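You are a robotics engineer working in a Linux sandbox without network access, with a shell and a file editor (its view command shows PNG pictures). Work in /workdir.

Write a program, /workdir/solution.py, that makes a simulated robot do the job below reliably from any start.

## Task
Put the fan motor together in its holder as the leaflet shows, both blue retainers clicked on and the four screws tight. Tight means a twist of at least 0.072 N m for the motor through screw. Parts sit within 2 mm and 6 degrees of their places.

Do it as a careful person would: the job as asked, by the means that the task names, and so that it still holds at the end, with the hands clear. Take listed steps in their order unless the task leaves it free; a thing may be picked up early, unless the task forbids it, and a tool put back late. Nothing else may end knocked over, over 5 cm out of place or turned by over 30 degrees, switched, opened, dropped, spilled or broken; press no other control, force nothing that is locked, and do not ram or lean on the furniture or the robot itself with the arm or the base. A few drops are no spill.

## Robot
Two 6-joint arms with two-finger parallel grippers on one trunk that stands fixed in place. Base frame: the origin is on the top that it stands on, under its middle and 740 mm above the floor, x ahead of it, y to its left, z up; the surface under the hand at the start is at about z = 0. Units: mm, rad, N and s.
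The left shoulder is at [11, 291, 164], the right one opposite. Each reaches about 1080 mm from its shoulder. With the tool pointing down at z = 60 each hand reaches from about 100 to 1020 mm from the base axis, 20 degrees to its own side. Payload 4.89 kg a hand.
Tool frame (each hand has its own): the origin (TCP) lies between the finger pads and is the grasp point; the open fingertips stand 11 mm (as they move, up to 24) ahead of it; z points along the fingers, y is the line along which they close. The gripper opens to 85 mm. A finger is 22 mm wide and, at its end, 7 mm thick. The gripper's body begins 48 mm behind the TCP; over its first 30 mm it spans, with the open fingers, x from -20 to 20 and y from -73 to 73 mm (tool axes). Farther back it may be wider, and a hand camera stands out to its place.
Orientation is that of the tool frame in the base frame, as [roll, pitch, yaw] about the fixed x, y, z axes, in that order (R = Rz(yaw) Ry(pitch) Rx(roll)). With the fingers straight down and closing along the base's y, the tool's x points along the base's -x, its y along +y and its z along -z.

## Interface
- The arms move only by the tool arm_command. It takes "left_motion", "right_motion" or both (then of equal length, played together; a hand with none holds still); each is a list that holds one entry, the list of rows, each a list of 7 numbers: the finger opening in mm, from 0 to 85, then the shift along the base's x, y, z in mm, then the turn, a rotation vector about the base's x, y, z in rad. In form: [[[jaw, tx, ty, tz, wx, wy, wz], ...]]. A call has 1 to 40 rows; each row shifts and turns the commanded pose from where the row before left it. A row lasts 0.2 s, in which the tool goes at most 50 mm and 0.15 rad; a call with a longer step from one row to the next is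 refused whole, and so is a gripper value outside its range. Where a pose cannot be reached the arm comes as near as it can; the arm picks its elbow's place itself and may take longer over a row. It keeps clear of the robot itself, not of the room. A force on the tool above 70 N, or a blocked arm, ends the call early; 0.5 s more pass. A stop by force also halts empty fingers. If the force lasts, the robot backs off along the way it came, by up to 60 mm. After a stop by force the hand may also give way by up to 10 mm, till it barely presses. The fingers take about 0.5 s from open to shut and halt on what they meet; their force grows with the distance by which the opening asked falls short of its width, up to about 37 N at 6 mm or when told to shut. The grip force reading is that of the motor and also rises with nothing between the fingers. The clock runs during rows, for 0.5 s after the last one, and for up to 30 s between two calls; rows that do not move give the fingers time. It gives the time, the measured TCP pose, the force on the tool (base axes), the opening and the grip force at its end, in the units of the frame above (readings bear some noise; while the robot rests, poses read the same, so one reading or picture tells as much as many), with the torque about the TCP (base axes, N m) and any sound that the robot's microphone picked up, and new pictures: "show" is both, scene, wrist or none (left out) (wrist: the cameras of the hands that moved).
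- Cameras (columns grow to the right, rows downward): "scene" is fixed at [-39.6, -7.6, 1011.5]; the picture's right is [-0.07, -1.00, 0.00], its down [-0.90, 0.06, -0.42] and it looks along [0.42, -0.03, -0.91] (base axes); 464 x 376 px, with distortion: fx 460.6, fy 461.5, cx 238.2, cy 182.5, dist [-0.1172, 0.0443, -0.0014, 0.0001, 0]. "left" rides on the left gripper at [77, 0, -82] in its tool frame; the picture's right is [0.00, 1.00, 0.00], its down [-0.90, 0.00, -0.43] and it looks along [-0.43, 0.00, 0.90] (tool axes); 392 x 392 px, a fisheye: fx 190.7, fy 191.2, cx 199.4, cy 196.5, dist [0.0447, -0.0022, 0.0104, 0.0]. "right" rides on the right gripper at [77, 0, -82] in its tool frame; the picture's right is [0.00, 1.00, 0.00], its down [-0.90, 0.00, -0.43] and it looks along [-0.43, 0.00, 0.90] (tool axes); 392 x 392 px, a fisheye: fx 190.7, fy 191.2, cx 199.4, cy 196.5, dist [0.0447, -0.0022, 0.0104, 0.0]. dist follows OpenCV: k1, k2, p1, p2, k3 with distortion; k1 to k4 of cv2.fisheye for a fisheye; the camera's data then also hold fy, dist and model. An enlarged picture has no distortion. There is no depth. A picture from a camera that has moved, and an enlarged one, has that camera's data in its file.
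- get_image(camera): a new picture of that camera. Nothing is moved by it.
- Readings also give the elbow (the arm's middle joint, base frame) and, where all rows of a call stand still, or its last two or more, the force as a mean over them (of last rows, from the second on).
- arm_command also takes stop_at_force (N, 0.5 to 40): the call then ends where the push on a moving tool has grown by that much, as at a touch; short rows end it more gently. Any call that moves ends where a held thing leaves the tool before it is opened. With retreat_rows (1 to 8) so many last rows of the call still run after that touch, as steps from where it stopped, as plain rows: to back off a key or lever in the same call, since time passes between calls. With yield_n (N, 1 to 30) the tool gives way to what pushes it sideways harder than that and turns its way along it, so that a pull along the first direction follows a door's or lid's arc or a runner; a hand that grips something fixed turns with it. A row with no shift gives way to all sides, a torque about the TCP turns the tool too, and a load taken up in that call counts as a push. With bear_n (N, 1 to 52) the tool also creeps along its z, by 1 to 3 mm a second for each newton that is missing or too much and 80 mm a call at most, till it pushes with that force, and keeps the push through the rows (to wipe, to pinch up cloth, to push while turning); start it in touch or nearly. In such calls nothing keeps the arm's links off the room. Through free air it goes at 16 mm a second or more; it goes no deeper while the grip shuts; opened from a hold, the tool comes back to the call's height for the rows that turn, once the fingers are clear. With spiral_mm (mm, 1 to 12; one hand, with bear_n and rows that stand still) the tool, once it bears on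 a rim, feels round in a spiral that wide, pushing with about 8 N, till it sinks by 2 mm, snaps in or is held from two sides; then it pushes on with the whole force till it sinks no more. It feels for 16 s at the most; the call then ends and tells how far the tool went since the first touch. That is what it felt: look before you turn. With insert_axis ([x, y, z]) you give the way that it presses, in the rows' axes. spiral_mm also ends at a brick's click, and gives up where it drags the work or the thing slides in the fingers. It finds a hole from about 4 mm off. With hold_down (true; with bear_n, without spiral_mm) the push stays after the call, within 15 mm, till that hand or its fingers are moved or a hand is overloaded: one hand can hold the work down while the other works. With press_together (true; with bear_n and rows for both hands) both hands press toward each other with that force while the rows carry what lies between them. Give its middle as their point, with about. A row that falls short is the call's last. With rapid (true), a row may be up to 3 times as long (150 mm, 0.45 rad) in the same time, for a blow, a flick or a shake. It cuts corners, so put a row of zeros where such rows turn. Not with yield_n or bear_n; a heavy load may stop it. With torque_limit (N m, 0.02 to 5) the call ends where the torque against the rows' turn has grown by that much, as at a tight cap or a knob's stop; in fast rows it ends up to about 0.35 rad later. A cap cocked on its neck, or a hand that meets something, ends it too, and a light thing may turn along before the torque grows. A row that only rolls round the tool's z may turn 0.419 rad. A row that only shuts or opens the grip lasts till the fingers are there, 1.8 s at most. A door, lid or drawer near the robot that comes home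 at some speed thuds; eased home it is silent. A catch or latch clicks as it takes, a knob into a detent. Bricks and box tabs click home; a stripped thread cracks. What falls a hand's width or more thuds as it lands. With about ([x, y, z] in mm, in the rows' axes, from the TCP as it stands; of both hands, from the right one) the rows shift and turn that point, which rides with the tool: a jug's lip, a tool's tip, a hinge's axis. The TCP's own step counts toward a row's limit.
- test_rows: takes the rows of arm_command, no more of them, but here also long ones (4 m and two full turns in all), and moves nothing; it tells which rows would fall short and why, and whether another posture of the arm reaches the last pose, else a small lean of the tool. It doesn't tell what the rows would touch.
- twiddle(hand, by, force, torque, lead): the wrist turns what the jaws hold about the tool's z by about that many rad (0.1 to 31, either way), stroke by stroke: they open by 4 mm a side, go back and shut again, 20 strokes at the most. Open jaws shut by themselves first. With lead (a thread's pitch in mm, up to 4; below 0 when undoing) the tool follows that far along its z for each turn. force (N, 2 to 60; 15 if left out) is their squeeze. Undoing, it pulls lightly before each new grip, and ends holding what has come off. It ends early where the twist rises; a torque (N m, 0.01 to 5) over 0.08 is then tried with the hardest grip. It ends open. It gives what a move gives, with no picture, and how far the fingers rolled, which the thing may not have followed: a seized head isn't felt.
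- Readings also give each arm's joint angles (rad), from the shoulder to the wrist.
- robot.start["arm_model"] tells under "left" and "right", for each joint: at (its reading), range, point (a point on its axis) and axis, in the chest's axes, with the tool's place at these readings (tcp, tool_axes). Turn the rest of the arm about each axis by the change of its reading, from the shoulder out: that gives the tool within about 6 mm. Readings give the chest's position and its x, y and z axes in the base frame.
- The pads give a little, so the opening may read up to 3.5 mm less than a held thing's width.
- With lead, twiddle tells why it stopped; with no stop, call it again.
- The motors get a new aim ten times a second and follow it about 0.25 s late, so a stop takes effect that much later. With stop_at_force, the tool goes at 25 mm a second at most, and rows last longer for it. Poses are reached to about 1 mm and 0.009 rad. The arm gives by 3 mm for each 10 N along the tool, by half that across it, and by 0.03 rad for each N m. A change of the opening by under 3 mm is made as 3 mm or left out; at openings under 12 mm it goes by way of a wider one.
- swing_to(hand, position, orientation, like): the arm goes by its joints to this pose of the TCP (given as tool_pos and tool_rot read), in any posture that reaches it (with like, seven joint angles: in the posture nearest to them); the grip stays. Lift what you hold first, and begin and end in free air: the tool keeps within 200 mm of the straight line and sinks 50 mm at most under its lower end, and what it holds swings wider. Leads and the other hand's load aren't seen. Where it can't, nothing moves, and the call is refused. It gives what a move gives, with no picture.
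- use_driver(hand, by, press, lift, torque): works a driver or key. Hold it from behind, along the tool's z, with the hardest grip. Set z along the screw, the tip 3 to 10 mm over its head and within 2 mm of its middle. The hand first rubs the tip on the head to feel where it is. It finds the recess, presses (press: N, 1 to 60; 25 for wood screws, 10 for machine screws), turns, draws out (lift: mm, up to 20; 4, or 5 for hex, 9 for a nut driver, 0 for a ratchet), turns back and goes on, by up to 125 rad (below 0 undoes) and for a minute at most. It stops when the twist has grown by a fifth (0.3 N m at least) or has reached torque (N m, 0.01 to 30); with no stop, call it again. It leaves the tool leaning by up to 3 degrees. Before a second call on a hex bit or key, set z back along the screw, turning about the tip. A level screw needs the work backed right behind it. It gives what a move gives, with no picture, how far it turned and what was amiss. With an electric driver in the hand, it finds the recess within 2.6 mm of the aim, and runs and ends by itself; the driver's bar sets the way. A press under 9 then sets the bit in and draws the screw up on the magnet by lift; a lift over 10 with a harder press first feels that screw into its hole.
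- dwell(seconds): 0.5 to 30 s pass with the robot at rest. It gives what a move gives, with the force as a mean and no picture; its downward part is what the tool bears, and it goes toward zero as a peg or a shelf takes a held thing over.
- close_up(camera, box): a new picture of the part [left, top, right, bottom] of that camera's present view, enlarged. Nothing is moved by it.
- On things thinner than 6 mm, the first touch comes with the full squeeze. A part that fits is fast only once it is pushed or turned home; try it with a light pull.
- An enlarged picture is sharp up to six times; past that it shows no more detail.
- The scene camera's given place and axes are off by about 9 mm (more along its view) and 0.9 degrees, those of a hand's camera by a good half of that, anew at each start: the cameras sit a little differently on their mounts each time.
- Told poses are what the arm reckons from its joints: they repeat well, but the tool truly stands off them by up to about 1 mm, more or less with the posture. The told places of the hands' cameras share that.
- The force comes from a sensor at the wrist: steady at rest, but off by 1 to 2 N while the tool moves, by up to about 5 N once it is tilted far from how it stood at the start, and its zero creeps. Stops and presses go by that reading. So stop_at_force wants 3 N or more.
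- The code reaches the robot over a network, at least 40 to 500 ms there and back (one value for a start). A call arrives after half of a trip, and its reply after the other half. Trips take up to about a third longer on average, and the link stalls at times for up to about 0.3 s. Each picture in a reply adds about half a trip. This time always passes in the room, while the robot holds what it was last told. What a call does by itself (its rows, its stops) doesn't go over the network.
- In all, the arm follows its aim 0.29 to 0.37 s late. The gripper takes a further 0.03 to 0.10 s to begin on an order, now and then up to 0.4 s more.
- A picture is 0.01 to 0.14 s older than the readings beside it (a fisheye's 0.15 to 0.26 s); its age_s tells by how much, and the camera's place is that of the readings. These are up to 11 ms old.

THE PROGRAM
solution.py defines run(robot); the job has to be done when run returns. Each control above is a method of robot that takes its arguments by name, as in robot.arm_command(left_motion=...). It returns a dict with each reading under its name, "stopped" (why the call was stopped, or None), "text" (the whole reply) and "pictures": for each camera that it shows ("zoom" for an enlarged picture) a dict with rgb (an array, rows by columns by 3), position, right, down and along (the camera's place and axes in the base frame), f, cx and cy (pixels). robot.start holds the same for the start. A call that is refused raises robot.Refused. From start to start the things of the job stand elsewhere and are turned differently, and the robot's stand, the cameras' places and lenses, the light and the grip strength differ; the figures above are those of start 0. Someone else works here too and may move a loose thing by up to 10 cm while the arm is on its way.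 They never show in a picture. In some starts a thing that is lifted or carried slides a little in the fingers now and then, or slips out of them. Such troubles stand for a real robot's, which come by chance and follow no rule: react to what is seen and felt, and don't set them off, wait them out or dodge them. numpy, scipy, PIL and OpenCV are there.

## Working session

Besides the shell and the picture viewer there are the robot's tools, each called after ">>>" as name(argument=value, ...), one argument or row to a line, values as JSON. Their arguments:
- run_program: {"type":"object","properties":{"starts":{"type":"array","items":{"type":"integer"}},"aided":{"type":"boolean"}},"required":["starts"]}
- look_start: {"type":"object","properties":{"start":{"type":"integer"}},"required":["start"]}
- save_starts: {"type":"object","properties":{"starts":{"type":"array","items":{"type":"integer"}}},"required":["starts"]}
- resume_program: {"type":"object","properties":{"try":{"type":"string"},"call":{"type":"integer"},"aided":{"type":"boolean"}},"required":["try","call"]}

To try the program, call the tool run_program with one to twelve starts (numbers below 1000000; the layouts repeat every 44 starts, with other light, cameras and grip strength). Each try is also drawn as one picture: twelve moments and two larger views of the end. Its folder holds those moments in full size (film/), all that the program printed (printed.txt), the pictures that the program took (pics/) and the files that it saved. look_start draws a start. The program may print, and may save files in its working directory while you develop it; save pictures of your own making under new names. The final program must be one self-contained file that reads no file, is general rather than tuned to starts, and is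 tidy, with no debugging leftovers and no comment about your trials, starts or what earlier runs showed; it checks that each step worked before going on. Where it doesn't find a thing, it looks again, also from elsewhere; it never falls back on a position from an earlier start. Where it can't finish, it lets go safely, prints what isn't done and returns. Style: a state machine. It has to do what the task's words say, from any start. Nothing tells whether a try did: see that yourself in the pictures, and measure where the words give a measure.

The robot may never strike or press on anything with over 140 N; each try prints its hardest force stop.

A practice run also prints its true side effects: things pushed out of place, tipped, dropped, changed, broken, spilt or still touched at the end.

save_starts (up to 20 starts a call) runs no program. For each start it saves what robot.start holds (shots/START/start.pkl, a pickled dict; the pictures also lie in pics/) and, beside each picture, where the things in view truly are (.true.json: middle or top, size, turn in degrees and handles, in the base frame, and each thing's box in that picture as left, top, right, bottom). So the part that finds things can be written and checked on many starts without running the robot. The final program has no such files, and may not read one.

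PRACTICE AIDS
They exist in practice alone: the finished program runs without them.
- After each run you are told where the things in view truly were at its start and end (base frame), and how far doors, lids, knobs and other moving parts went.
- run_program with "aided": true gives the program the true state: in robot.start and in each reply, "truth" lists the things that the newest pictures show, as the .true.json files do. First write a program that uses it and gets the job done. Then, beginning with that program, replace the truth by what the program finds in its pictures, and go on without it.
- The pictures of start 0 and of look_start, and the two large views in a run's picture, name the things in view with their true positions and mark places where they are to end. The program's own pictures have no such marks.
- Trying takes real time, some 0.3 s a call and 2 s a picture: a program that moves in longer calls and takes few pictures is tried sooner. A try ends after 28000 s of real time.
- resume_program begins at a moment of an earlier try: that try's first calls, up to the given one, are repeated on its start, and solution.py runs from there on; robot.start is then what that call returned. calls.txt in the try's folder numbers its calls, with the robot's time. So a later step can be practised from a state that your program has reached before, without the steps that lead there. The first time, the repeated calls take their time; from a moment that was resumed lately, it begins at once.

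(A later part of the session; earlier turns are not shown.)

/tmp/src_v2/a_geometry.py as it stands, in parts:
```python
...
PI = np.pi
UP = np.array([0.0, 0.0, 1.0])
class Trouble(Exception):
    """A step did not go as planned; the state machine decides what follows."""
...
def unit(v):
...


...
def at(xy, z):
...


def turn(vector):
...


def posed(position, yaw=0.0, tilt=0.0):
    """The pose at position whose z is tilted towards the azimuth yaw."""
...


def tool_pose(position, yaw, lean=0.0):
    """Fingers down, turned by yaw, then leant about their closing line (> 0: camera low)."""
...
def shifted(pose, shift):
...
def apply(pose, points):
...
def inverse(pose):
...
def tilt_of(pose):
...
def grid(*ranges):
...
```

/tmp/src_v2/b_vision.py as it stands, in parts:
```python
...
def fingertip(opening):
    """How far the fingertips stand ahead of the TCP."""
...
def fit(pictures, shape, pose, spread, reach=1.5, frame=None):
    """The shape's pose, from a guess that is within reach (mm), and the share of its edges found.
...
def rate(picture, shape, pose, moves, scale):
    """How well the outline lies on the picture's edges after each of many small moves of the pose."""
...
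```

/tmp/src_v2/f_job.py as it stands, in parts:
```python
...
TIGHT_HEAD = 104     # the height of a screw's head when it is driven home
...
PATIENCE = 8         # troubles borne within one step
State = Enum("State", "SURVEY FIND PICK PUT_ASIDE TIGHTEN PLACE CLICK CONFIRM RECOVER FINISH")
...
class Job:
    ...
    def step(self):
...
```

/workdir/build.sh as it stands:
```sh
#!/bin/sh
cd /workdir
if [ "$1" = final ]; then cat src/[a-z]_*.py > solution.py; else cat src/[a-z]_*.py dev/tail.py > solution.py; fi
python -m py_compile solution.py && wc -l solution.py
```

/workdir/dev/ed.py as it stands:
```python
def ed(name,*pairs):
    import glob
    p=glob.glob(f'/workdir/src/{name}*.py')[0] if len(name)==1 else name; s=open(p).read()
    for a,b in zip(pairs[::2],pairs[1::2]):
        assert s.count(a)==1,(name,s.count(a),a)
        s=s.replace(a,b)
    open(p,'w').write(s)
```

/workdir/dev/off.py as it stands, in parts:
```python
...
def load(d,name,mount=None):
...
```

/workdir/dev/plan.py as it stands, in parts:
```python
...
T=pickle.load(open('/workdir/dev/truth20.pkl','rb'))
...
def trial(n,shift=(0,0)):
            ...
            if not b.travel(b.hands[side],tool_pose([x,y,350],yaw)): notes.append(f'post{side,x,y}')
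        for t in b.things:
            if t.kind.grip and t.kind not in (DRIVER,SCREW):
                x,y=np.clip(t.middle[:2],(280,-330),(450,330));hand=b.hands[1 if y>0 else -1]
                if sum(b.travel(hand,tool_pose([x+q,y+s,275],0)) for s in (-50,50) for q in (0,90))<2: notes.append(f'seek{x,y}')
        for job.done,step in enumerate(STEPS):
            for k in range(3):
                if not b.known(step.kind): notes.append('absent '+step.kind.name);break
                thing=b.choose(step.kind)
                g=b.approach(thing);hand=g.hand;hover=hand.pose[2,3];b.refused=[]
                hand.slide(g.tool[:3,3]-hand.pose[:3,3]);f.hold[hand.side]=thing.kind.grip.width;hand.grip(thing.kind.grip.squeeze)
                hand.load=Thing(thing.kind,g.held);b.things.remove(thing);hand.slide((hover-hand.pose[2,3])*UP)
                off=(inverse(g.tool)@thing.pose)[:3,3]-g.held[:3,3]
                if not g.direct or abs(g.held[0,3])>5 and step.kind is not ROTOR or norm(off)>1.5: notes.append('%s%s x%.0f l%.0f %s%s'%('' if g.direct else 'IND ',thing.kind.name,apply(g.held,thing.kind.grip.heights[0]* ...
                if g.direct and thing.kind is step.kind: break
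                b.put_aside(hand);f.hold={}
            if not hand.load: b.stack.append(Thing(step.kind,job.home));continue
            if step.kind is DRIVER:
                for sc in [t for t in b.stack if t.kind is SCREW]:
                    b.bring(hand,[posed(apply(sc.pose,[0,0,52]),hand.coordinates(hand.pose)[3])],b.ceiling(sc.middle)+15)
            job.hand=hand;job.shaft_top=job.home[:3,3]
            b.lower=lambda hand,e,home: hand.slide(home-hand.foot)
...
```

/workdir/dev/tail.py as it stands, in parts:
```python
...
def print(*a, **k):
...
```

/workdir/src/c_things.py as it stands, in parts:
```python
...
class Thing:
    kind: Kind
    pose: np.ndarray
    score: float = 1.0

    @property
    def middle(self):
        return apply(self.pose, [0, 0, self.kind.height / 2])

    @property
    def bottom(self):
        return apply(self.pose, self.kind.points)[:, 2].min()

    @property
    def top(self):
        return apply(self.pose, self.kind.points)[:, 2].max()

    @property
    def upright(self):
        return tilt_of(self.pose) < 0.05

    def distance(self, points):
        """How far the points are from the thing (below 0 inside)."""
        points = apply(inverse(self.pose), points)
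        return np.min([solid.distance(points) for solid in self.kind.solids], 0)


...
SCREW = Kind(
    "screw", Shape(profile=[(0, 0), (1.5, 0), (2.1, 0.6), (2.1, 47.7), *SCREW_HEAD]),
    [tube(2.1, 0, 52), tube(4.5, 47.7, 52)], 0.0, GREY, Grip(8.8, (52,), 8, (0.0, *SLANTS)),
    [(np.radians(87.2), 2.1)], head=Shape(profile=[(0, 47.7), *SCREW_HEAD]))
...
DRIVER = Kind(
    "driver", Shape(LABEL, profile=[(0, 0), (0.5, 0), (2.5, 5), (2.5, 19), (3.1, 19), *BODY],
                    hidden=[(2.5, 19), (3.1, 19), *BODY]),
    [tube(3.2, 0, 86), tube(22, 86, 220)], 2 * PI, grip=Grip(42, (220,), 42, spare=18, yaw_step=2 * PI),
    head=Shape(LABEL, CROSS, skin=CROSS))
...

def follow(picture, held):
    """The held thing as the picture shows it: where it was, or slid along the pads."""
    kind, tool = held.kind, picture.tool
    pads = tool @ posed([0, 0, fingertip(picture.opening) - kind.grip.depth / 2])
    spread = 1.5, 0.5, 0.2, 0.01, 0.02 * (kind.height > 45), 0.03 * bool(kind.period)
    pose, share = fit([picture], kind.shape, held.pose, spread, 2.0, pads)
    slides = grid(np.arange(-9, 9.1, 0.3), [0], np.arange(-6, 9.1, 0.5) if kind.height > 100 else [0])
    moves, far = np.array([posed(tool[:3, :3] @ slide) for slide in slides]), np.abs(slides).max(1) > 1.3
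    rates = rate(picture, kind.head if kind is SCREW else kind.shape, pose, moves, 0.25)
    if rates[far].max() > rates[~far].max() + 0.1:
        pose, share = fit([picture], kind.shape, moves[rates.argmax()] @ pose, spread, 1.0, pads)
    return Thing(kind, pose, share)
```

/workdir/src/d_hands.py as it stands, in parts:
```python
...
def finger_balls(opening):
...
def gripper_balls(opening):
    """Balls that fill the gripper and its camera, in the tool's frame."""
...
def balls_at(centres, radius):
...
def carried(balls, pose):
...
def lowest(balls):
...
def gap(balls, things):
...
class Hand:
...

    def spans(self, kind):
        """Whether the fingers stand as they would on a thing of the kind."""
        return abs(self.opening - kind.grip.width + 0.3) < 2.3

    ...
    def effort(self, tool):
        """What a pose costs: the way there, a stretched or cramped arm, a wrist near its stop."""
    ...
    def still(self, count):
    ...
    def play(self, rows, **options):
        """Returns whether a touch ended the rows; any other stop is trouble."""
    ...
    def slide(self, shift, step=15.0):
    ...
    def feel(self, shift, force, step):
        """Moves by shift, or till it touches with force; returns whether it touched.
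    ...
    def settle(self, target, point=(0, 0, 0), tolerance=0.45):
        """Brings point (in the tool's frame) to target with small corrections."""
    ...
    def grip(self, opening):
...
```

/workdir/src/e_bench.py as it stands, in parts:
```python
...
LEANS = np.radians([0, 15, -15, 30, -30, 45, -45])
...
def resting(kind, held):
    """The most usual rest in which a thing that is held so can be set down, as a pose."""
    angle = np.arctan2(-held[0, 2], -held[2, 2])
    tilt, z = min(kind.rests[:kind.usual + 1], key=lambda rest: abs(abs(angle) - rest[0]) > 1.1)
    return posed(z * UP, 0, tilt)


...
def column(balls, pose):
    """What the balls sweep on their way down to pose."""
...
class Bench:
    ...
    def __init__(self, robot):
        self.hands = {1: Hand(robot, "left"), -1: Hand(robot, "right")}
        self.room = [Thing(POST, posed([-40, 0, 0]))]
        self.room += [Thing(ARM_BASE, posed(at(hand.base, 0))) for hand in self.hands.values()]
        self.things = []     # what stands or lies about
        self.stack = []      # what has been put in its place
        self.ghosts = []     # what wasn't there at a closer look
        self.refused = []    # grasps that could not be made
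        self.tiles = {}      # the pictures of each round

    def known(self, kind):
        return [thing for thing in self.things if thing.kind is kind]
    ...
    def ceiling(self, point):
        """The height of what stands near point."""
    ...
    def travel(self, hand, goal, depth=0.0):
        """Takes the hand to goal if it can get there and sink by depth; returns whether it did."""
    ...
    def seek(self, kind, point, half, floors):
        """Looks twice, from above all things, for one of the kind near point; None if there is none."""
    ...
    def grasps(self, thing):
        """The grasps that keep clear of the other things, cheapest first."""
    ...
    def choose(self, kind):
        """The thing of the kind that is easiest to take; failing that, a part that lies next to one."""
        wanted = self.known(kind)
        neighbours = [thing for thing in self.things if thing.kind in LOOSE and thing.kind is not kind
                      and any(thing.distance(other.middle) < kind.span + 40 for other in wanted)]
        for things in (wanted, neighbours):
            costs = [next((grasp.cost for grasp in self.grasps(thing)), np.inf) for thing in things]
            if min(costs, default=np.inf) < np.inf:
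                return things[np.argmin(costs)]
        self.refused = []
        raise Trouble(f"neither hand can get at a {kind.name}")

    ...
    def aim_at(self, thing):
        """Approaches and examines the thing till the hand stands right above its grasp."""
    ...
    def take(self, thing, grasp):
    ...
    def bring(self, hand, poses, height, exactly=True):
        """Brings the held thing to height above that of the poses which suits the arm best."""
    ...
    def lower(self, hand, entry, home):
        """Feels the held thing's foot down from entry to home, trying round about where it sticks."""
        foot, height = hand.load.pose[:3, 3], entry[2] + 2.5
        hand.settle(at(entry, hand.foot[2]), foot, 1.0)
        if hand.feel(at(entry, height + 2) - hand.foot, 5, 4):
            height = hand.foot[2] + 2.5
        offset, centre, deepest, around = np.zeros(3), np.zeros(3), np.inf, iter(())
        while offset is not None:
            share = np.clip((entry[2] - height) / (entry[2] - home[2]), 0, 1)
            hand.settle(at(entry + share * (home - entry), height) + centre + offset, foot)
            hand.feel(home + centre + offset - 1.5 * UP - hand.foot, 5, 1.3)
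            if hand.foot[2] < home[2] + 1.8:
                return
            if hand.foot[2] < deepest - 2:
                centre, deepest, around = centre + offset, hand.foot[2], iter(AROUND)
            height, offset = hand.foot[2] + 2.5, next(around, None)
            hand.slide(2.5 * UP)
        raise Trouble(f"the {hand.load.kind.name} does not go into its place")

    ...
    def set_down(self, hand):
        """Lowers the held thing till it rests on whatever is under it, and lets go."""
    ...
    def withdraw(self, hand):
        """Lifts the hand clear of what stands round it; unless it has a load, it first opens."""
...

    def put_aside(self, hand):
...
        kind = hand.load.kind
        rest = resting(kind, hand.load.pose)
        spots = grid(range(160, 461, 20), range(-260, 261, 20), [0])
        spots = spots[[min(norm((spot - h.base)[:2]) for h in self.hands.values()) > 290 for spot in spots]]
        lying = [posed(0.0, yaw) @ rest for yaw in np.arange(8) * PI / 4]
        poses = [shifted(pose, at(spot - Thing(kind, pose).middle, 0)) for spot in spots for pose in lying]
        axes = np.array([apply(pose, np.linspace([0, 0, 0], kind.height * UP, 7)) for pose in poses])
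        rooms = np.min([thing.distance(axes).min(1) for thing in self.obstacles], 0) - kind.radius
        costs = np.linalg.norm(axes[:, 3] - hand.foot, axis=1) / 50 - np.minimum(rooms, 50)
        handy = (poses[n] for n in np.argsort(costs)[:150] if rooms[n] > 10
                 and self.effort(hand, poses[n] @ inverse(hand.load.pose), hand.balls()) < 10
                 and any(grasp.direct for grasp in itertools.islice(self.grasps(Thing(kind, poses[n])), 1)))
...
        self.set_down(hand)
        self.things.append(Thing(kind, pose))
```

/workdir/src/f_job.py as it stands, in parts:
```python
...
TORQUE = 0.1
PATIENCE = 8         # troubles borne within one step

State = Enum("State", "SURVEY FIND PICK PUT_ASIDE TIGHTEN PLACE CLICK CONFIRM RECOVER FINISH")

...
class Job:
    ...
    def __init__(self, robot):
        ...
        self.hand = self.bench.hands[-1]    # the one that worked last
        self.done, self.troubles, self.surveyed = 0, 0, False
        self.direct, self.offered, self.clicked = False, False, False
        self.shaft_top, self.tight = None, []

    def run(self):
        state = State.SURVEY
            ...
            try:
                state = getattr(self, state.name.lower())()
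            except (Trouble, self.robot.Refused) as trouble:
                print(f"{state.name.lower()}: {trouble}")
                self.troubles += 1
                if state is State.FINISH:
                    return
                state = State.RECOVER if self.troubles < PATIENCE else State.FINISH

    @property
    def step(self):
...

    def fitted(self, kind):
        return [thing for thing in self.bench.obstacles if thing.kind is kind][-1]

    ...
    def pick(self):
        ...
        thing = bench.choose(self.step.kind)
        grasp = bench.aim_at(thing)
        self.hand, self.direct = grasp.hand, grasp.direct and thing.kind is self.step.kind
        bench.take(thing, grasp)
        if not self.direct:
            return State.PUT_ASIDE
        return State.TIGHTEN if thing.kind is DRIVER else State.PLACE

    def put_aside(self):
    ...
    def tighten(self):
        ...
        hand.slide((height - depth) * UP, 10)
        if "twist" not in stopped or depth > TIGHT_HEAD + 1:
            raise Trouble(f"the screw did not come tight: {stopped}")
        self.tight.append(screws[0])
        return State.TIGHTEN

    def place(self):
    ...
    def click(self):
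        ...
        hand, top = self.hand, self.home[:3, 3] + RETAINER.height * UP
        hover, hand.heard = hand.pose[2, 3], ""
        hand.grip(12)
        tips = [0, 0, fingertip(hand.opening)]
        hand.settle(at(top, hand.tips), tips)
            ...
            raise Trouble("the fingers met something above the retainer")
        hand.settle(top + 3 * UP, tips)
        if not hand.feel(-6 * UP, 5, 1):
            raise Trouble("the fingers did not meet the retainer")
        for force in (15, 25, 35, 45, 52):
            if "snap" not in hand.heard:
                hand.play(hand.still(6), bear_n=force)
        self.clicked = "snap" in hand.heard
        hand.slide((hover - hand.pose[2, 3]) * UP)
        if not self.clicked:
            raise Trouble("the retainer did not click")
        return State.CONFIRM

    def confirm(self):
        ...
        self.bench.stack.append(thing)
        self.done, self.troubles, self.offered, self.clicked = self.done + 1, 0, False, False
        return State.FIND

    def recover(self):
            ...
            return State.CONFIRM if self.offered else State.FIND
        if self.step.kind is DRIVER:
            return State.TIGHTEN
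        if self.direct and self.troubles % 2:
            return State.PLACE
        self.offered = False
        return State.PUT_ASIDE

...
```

```bash
cd /workdir && cat > /tmp/e3.py <<'EOF'
s=open('/workdir/src/c_things.py').read()
s=s[:s.index("def follow(")]
s+='''def follow(picture, held):
    """The held thing as the picture shows it: where it was, or slid along the pads."""
    kind, tool = held.kind, picture.tool
    pads = tool @ posed([0, 0, fingertip(picture.opening) - kind.grip.depth / 2])
    spread = 1.5, 0.5, 0.2, 0.01, 0.02 * (kind.height > 45), 0.03 * bool(kind.period)
    pose, share = fit([picture], kind.shape, held.pose, spread, 2.0, pads)
    slides = grid(np.arange(-9, 9.1, 0.3), [0], np.arange(-6, 9.1, 0.3) if kind.height > 100 else [0])
    moves, far = np.array([posed(tool[:3, :3] @ slide) for slide in slides]), np.abs(slides).max(1) > 1.3
    shape = kind.head if kind in (SCREW, DRIVER) else kind.shape
    rates, start = max(((rate(picture, shape, start, moves, 0.25), start) for start in (pose, held.pose)),
                       key=lambda pair: pair[0].max())
    if rates[far].max() > rates[~far].max() + 0.1:
        pose, share = fit([picture], kind.shape, moves[rates.argmax()] @ start, spread, 1.0, pads)
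    return Thing(kind, pose, share)
'''
open('/workdir/src/c_things.py','w').write(s)
EOF
python3 /tmp/e3.py && time OMP_NUM_THREADS=1 python3 dev/t_follow.py 025_start55 025_start54 025_start57 025_start45 2>&1 | grep "start\|rotor\|driver\|screw"
```

```text
025_start55 204 rear end shield [-3.65  0.24  0.07] 0.55
025_start55 298 rear end shield [-4.99  0.23 -0.02] 0.46
025_start55 1016 screw [0.2  0.15 0.01] 0.43
025_start55 1130 driver [ 0.66  2.71 -0.02] 0.60
025_start54 574 driver [0.39 1.81 0.01] 0.66
025_start57 715 screw [ 0.13 -0.4  -0.  ] 0.44
rotor      (5, 0) ok100% ex0.1 ez0.3 badsc0.00 | (-4, 0) ok 78% ex0.1 ez0.4 badsc0.63 | (0, -3.5) ok 11% ex0.2 ez1.9 badsc0.69 | (3, -1) ok 89% ex0.1 ez0.2 badsc0.80
screw      (5, 0) ok100% ex0.1 ez0.0 badsc0.00 | (-4, 0) ok100% ex0.1 ez0.0 badsc0.00 | (0, -3.5) ok  0% ex2.4 ez3.5 badsc0.59 | (3, -1) ok 70% ex0.7 ez1.0 badsc0.57
driver     (5, 0) ok 92% ex0.1 ez1.0 badsc0.76 | (-4, 0) ok100% ex0.0 ez0.1 badsc0.00 | (0, -3.5) ok 75% ex0.1 ez1.0 badsc0.66 | (3, -1) ok 83% ex0.1 ez1.1 badsc0.75
real	0m53.593s
user	0m50.712s
sys	0m2.078s
```

```bash
cd /workdir && cat > /tmp/e4.py <<'EOF'
exec(open('/workdir/dev/ed.py').read())
ed('d',
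'''    def spans(self, kind):''',
'''    @property
    def push(self):
        """The upward force on the tool."""
        return float(self.reply[f"{self.side}_ft_force"][2])

    def spans(self, kind):''')
ed('e',
'''    """The most usual rest in which a thing that is held so can be set down, as a pose."""
    angle = np.arctan2(-held[0, 2], -held[2, 2])
    tilt, z = min(kind.rests[:kind.usual + 1], key=lambda rest: abs(abs(angle) - rest[0]) > 1.1)
    return posed(z * UP, 0, tilt)
''',
'''    """The pose of the likeliest rest in which a thing that is held so can be set down, if any."""
    angle = np.arccos(np.clip(-held[2, 2], -1, 1))
    return next((posed(z * UP, 0, tilt) for tilt, z in kind.rests[:2] if abs(angle - tilt) < 1.1), None)
''',
'''        self.tiles = {}      # the pictures of each round
''', '''        self.tiles = {}      # the pictures of each round
        self.origin = None   # where the held thing was taken from
''',
'''        """The thing of the kind that is easiest to take; failing that, a part that lies next to one."""''',
'''        """The thing of the kind that is easiest to take, else a part that lies next to one, else None."""''',
'''        self.refused = []
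        raise Trouble(f"neither hand can get at a {kind.name}")
''', '''        self.refused = []
        return None
''',
"        self.tiles = {}\n        try:", "        self.tiles, self.origin = {}, grasp.tool @ grasp.held\n        try:",
'''        foot, height = hand.load.pose[:3, 3], entry[2] + 2.5
''', '''        foot, height = hand.load.pose[:3, 3], entry[2] + 2.5
        slack = 5 if hand.load.kind.height > 100 else 1.8
''',
"home[2] + 1.8:", "home[2] + slack:",
'''    def put_aside(self, hand):
        """Sets the held thing down on a free spot from which it can be taken."""
        kind = hand.load.kind
        rest = resting(kind, hand.load.pose)
''',
'''    def free_places(self, hand, rest):
        """Poses with room round them in which the held thing can be left, and taken again."""
        kind = hand.load.kind
''',
'''        handy = (poses[n] for n in np.argsort(costs)[:150] if rooms[n] > 10
                 and self.effort(hand, poses[n] @ inverse(hand.load.pose), hand.balls()) < 10
                 and any(grasp.direct for grasp in itertools.islice(self.grasps(Thing(kind, poses[n])), 1)))
        pose = self.bring(hand, list(itertools.islice(handy, 6)), rest[2, 3] + 55, exactly=False)
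        self.set_down(hand)
        self.things.append(Thing(kind, pose))
''',
'''        usual = tilt_of(rest) < kind.rests[0][0] + 0.1
        for pose in (poses[n] for n in np.argsort(costs)[:150] if rooms[n] > 10):
            if self.effort(hand, pose @ inverse(hand.load.pose), hand.balls()) < 10:
                grasp = next(self.grasps(Thing(kind, pose)), None)
                if grasp and (grasp.direct or not usual):
                    yield pose

    def put_aside(self, hand):
        """Lays the held thing on a free spot; one that is held on end goes back into its hole."""
        kind = hand.load.kind
        rest = resting(kind, hand.load.pose)
        if rest is None:
            poses, height = [self.origin], self.ceiling(self.origin[:3, 3]) + 15
        else:
            poses, height = list(itertools.islice(self.free_places(hand, rest), 6)), rest[2, 3] + 55
        pose = self.bring(hand, poses, height, exactly=False)
        self.set_down(hand)
        self.things.append(Thing(kind, pose))

    def pushes(self, thing):
        """Poses of the shut fingers behind the thing, each with a shift that takes it to more room."""
        others, balls = [other for other in self.obstacles if other is not thing], gripper_balls(0)
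        ways = {a: turn(a * UP)[:, 0] for a in np.arange(16) * PI / 8}
        rooms = {a: min(gap(balls_at([thing.middle + 40 * way], 0), others + self.room), 100)
                 for a, way in ways.items()}
        for a, lean, spin, aside, height in itertools.product(
                sorted(ways, key=rooms.get, reverse=True)[:10], LEANS, np.arange(4) * PI / 2,
                (0, 5, -5), (max(thing.bottom, 0) + 1.5, thing.top - 4)):
            fingers = carried(finger_balls(0), tool_pose(0.0, a + spin, lean))
            low, back = fingers[fingers[:, 2] < lowest(fingers) + 3].mean(0), thing.kind.radius + 14
            place = thing.middle + turn(a * UP) @ (-back, aside, 0) - low[:3]
            tool, shift = tool_pose(at(place, height - lowest(fingers)), a + spin, lean), (back + 25) * ways[a]
            swept = np.vstack([column(balls, shifted(tool, share * shift)) for share in np.linspace(0, 1, 6)])
            if lowest(swept) > 0 and gap(column(balls, tool), [thing]) > 1 and gap(swept, others) > 1:
                yield tool, shift

    def nudge(self, thing):
        """Pushes a thing that no hand can take out into the open, and looks where it then lies."""
        rise = max(thing.top + 25, 60)
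        for (tool, shift), hand in itertools.product(itertools.islice(self.pushes(thing), 40), self.hands.values()):
            hand.jaw = 0.0
            if self.effort(hand, tool, hand.balls()) < np.inf and self.travel(hand, shifted(tool, rise * UP), rise):
                self.things.remove(thing)
                if not hand.feel(-rise * UP, 5, 3):
                    hand.feel(shift, 8, 3)
                hand.slide(rise * UP)
                seen = self.seek(thing.kind, thing.middle + 35 * unit(shift), 35, [0])
                self.things += [seen] if seen else []
                return
        raise Trouble(f"neither hand can get at the {thing.kind.name}")
''')
ed('f',
"PATIENCE = 8         # troubles borne within one step", "CLICK_FORCE = 50\nPATIENCE = 12        # setbacks borne within one step",
"SURVEY FIND PICK PUT_ASIDE", "SURVEY FIND PICK NUDGE PUT_ASIDE",
'''        self.done, self.troubles, self.surveyed = 0, 0, False
        self.direct, self.offered, self.clicked = False, False, False
''','''        self.done, self.setbacks, self.surveyed = 0, 0, False
        self.offered = False    # whether the present part has been brought to its place
        self.retry = False      # whether the held part gets another try before it is put aside
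        self.clicked = False
''',
'''            try:
                state = getattr(self, state.name.lower())()
            except (Trouble, self.robot.Refused) as trouble:
                print(f"{state.name.lower()}: {trouble}")
                self.troubles += 1
                if state is State.FINISH:
                    return
                state = State.RECOVER if self.troubles < PATIENCE else State.FINISH
''','''            self.setbacks += state in (State.NUDGE, State.PUT_ASIDE, State.RECOVER)
            if self.setbacks > PATIENCE:
                state = State.FINISH
            try:
                state = getattr(self, state.name.lower())()
            except (Trouble, self.robot.Refused) as trouble:
                print(f"{state.name.lower()}: {trouble}")
                state = None if state is State.FINISH else State.RECOVER
''',
'''        grasp = bench.aim_at(thing)
        self.hand, self.direct = grasp.hand, grasp.direct and thing.kind is self.step.kind
        bench.take(thing, grasp)
        if not self.direct:
            return State.PUT_ASIDE
        return State.TIGHTEN if thing.kind is DRIVER else State.PLACE
''','''        if not thing:
            return State.NUDGE
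        grasp = bench.aim_at(thing)
        self.hand, self.retry = grasp.hand, grasp.direct and thing.kind is self.step.kind
        bench.take(thing, grasp)
        return self.use if self.retry else State.PUT_ASIDE

    def nudge(self):
        thing = self.bench.known(self.step.kind)[-1]
        if thing.kind.head and thing.upright:
            raise Trouble(f"neither hand can get at the {thing.kind.name}")
        self.bench.nudge(thing)
        return State.FIND
''',
'''    def fitted(self, kind):''','''    @property
    def use(self):
        """The state that follows once the present step's thing is in the hand."""
        return State.TIGHTEN if self.step.kind is DRIVER else State.PLACE

    def fitted(self, kind):''',
"depth > TIGHT_HEAD + 1:", "depth > TIGHT_HEAD + 2:",
'''        self.tight.append(screws[0])
''','''        self.tight.append(screws[0])
        self.retry = True
''',
'''        hover, hand.heard = hand.pose[2, 3], ""
        hand.grip(12)
''','''        hand.heard = ""
        hand.grip(12)
''',
'''        hand.settle(top + 3 * UP, tips)
        if not hand.feel(-6 * UP, 5, 1):
            raise Trouble("the fingers did not meet the retainer")
        for force in (15, 25, 35, 45, 52):
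            if "snap" not in hand.heard:
                hand.play(hand.still(6), bear_n=force)
        self.clicked = "snap" in hand.heard
        hand.slide((hover - hand.pose[2, 3]) * UP)
        if not self.clicked:
''','''        hand.settle(top + 2 * UP, tips)
        free, way = hand.push, 0
        try:
            while "snap" not in hand.heard and hand.push < free + CLICK_FORCE and way < 30:
                hand.slide(-2 * UP)
                way += 2
        finally:
            self.clicked = "snap" in hand.heard or hand.push > free + CLICK_FORCE and hand.tips < top[2] - 0.5
        hand.jaw = 16.0
        hand.slide(way * UP, 5)
        self.bench.withdraw(hand)
        if not self.clicked:
''',
"self.done, self.troubles, self.offered, self.clicked = self.done + 1, 0, False, False",
"self.done, self.setbacks, self.offered, self.clicked = self.done + 1, 0, False, False",
'''        if self.step.kind is DRIVER:
            return State.TIGHTEN
        if self.direct and self.troubles % 2:
            return State.PLACE
        self.offered = False
''','''        if self.retry:
            self.retry = False
            return self.use
        self.offered = False
''')
ed('/workdir/dev/plan.py', '''                thing=b.choose(step.kind)
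''','''                thing=b.choose(step.kind)
                if not thing:
                    thing=b.known(step.kind)[-1]; h0={s:q.pose for s,q in b.hands.items()}
                    b.seek=lambda kind,p,*a: (notes.append(f'NUDGE {kind.name} {thing.middle.round()} to {p.round()}'),Thing(kind,posed(at(p,0))))[1]
                    b.nudge(thing);continue
''')
EOF
python3 /tmp/e4.py && ./build.sh && (OMP_NUM_THREADS=1 python3 dev/plan.py 8 13 6 15 > /tmp/p1.txt 2>&1 & OMP_NUM_THREADS=1 python3 dev/plan.py 3 0 1 11 > /tmp/p2.txt 2>&1; wait; cat /tmp/p1.txt /tmp/p2.txt)
```

```text
1724 solution.py
8 (0, 0) h=[320. -25.] t=74 rows=3502 ['NUDGE washer [ 351. -317.    7.] to [ 351. -352.    7.]', 'washer x-7 l0 r[ 351. -352.]']
13 (0, 0) h=[220. -25.] t=83 rows=3448 ['IND stator x-0 l-45 l[171. 330.]', 'IND washer x-9 l-30 r[ 107. -251.]']
6 (0, 0) h=[270. -75.] t=115 rows=3315 ['IND retainer x0 l-45 r[ 169. -457.]']
15 (0, 0) h=[270. -25.] t=93 rows=3262 ['IND front end shield x-1 l-15 r[ 71. 104.]']
3 (0, 0) h=[270. -25.] t=31 rows=1257 ['NUDGE rear end shield [122. 268.  17.] to [109. 236.  17.]', 'TROUBLE 0 neither hand can get at the rear end shield at [109. 236.  17.]']
0 (0, 0) h=[320. -25.] t=100 rows=3125 ['IND retainer x-3 l-45 r[ 156. -300.]']
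1 (0, 0) h=[270. -25.] t=132 rows=3223 ['washer x-7 l0 l[ 195. -319.]', 'IND washer x-9 l-30 r[ 169. -271.]', 'IND felt ring x1 l15 r[ 81. -55.]']
11 (0, 0) h=[320.  75.] t=74 rows=3198 []
```

```bash
cd /workdir && cat > /tmp/e5.py <<'EOF'
s=open('/workdir/src/e_bench.py').read()
s=s[:s.index("    def pushes(")]
s+='''    def pushes(self, thing):
        """Poses of the shut fingers behind a thing, each with a shift after which it can be taken."""
        balls, body = gripper_balls(0), apply(thing.pose, thing.kind.points)
        for length, heading in itertools.product((30, 60, 100), np.arange(16) * PI / 8):
            ahead, left = turn(heading * UP).T[:2]
            track = balls_at(np.vstack([body + way * ahead for way in range(20, length + 15, 10)]), 0)
            if gap(track, self.obstacles + self.room) < 3 or not any(
                    self.grasps(Thing(thing.kind, shifted(thing.pose, length * ahead)))):
                continue
            back = ((thing.middle - body) @ ahead).max() + 12
            for lean, spin, aside, height in itertools.product(
                    LEANS, np.arange(4) * PI / 2, (0, 5, -5), (max(thing.bottom, 0) + 1.5, thing.top - 4)):
                fingers = carried(finger_balls(0), tool_pose(0.0, heading + spin, lean))
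                tips = fingers[fingers[:, 2] < lowest(fingers) + 3, :3].mean(0)
                place = at(thing.middle - back * ahead + aside * left - tips, height - lowest(fingers))
                tool, shift = tool_pose(place, heading + spin, lean), (length + 8) * ahead
                swept = np.vstack([column(balls, shifted(tool, k * shift)) for k in np.linspace(0, 1, 6)])
                if lowest(swept) > 0 and gap(column(balls, tool), [thing]) > 1 and gap(swept, self.obstacles) > 1:
                    yield tool, shift

    def nudge(self, thing):
        """Pushes a thing that no hand can take out into the open, and looks where it then lies."""
        rise, balls = max(thing.top + 25, 60), gripper_balls(0)
        self.things.remove(thing)
        for tool, shift in self.pushes(thing):
            for hand in self.hands.values():
                hand.jaw = 0.0
                if (max(self.effort(hand, pose, balls) for pose in (tool, shifted(tool, shift))) < np.inf
                        and self.travel(hand, shifted(tool, rise * UP), rise)):
                    if not hand.feel(-rise * UP, 5, 3):
                        hand.feel(shift, 8, 3)
                    hand.slide(rise * UP)
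                    seen = self.seek(thing.kind, thing.middle + shift, 35, [0])
                    self.things += [seen] if seen else []
                    return
        raise Trouble(f"neither hand can get at the {thing.kind.name}")
'''
open('/workdir/src/e_bench.py','w').write(s)
EOF
python3 /tmp/e5.py && ./build.sh && (OMP_NUM_THREADS=1 python3 dev/plan.py 8 > /tmp/p1.txt 2>&1 & OMP_NUM_THREADS=1 python3 dev/plan.py 3 > /tmp/p2.txt 2>&1; wait; cat /tmp/p1.txt /tmp/p2.txt)
```

```text
1729 solution.py
8 (0, 0) h=[320. -25.] t=36 rows=2066 ['TROUBLE 8 neither hand can get at the washer at [ 351. -317.    7.]']
3 (0, 0) h=[270. -25.] t=140 rows=3800 ['NUDGE rear end shield [122. 268.  17.] to [160. 268.  17.]', 'IND rear end shield x1 l15 r[160. 268.]', 'IND sleeve x1 l15 r[85. 93.]', 'IND washer x-8 l-45 r[ 153. -318.]', 'IND bush x-3 l-45 r[ 194. -437.]']
```

```bash
cd /workdir && cat > /tmp/e6.py <<'EOF'
exec(open('/workdir/dev/ed.py').read())
ed('e', '''        for length, heading in itertools.product((30, 60, 100)''', '''        flat = thing.pose if thing.upright or thing.kind.head else posed(at(thing.middle, 0))
        for length, heading in itertools.product((30, 60, 100)''',
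"Thing(thing.kind, shifted(thing.pose, length * ahead))", "Thing(thing.kind, shifted(flat, length * ahead))")
EOF
python3 /tmp/e6.py && ./build.sh && OMP_NUM_THREADS=1 python3 dev/plan.py 8
```

```text
1730 solution.py
8 (0, 0) h=[320. -25.] t=56 rows=3497 ['NUDGE washer [ 351. -317.    7.] to [ 378. -290.    7.]', 'washer x-7 l0 r[ 378. -290.]']
```

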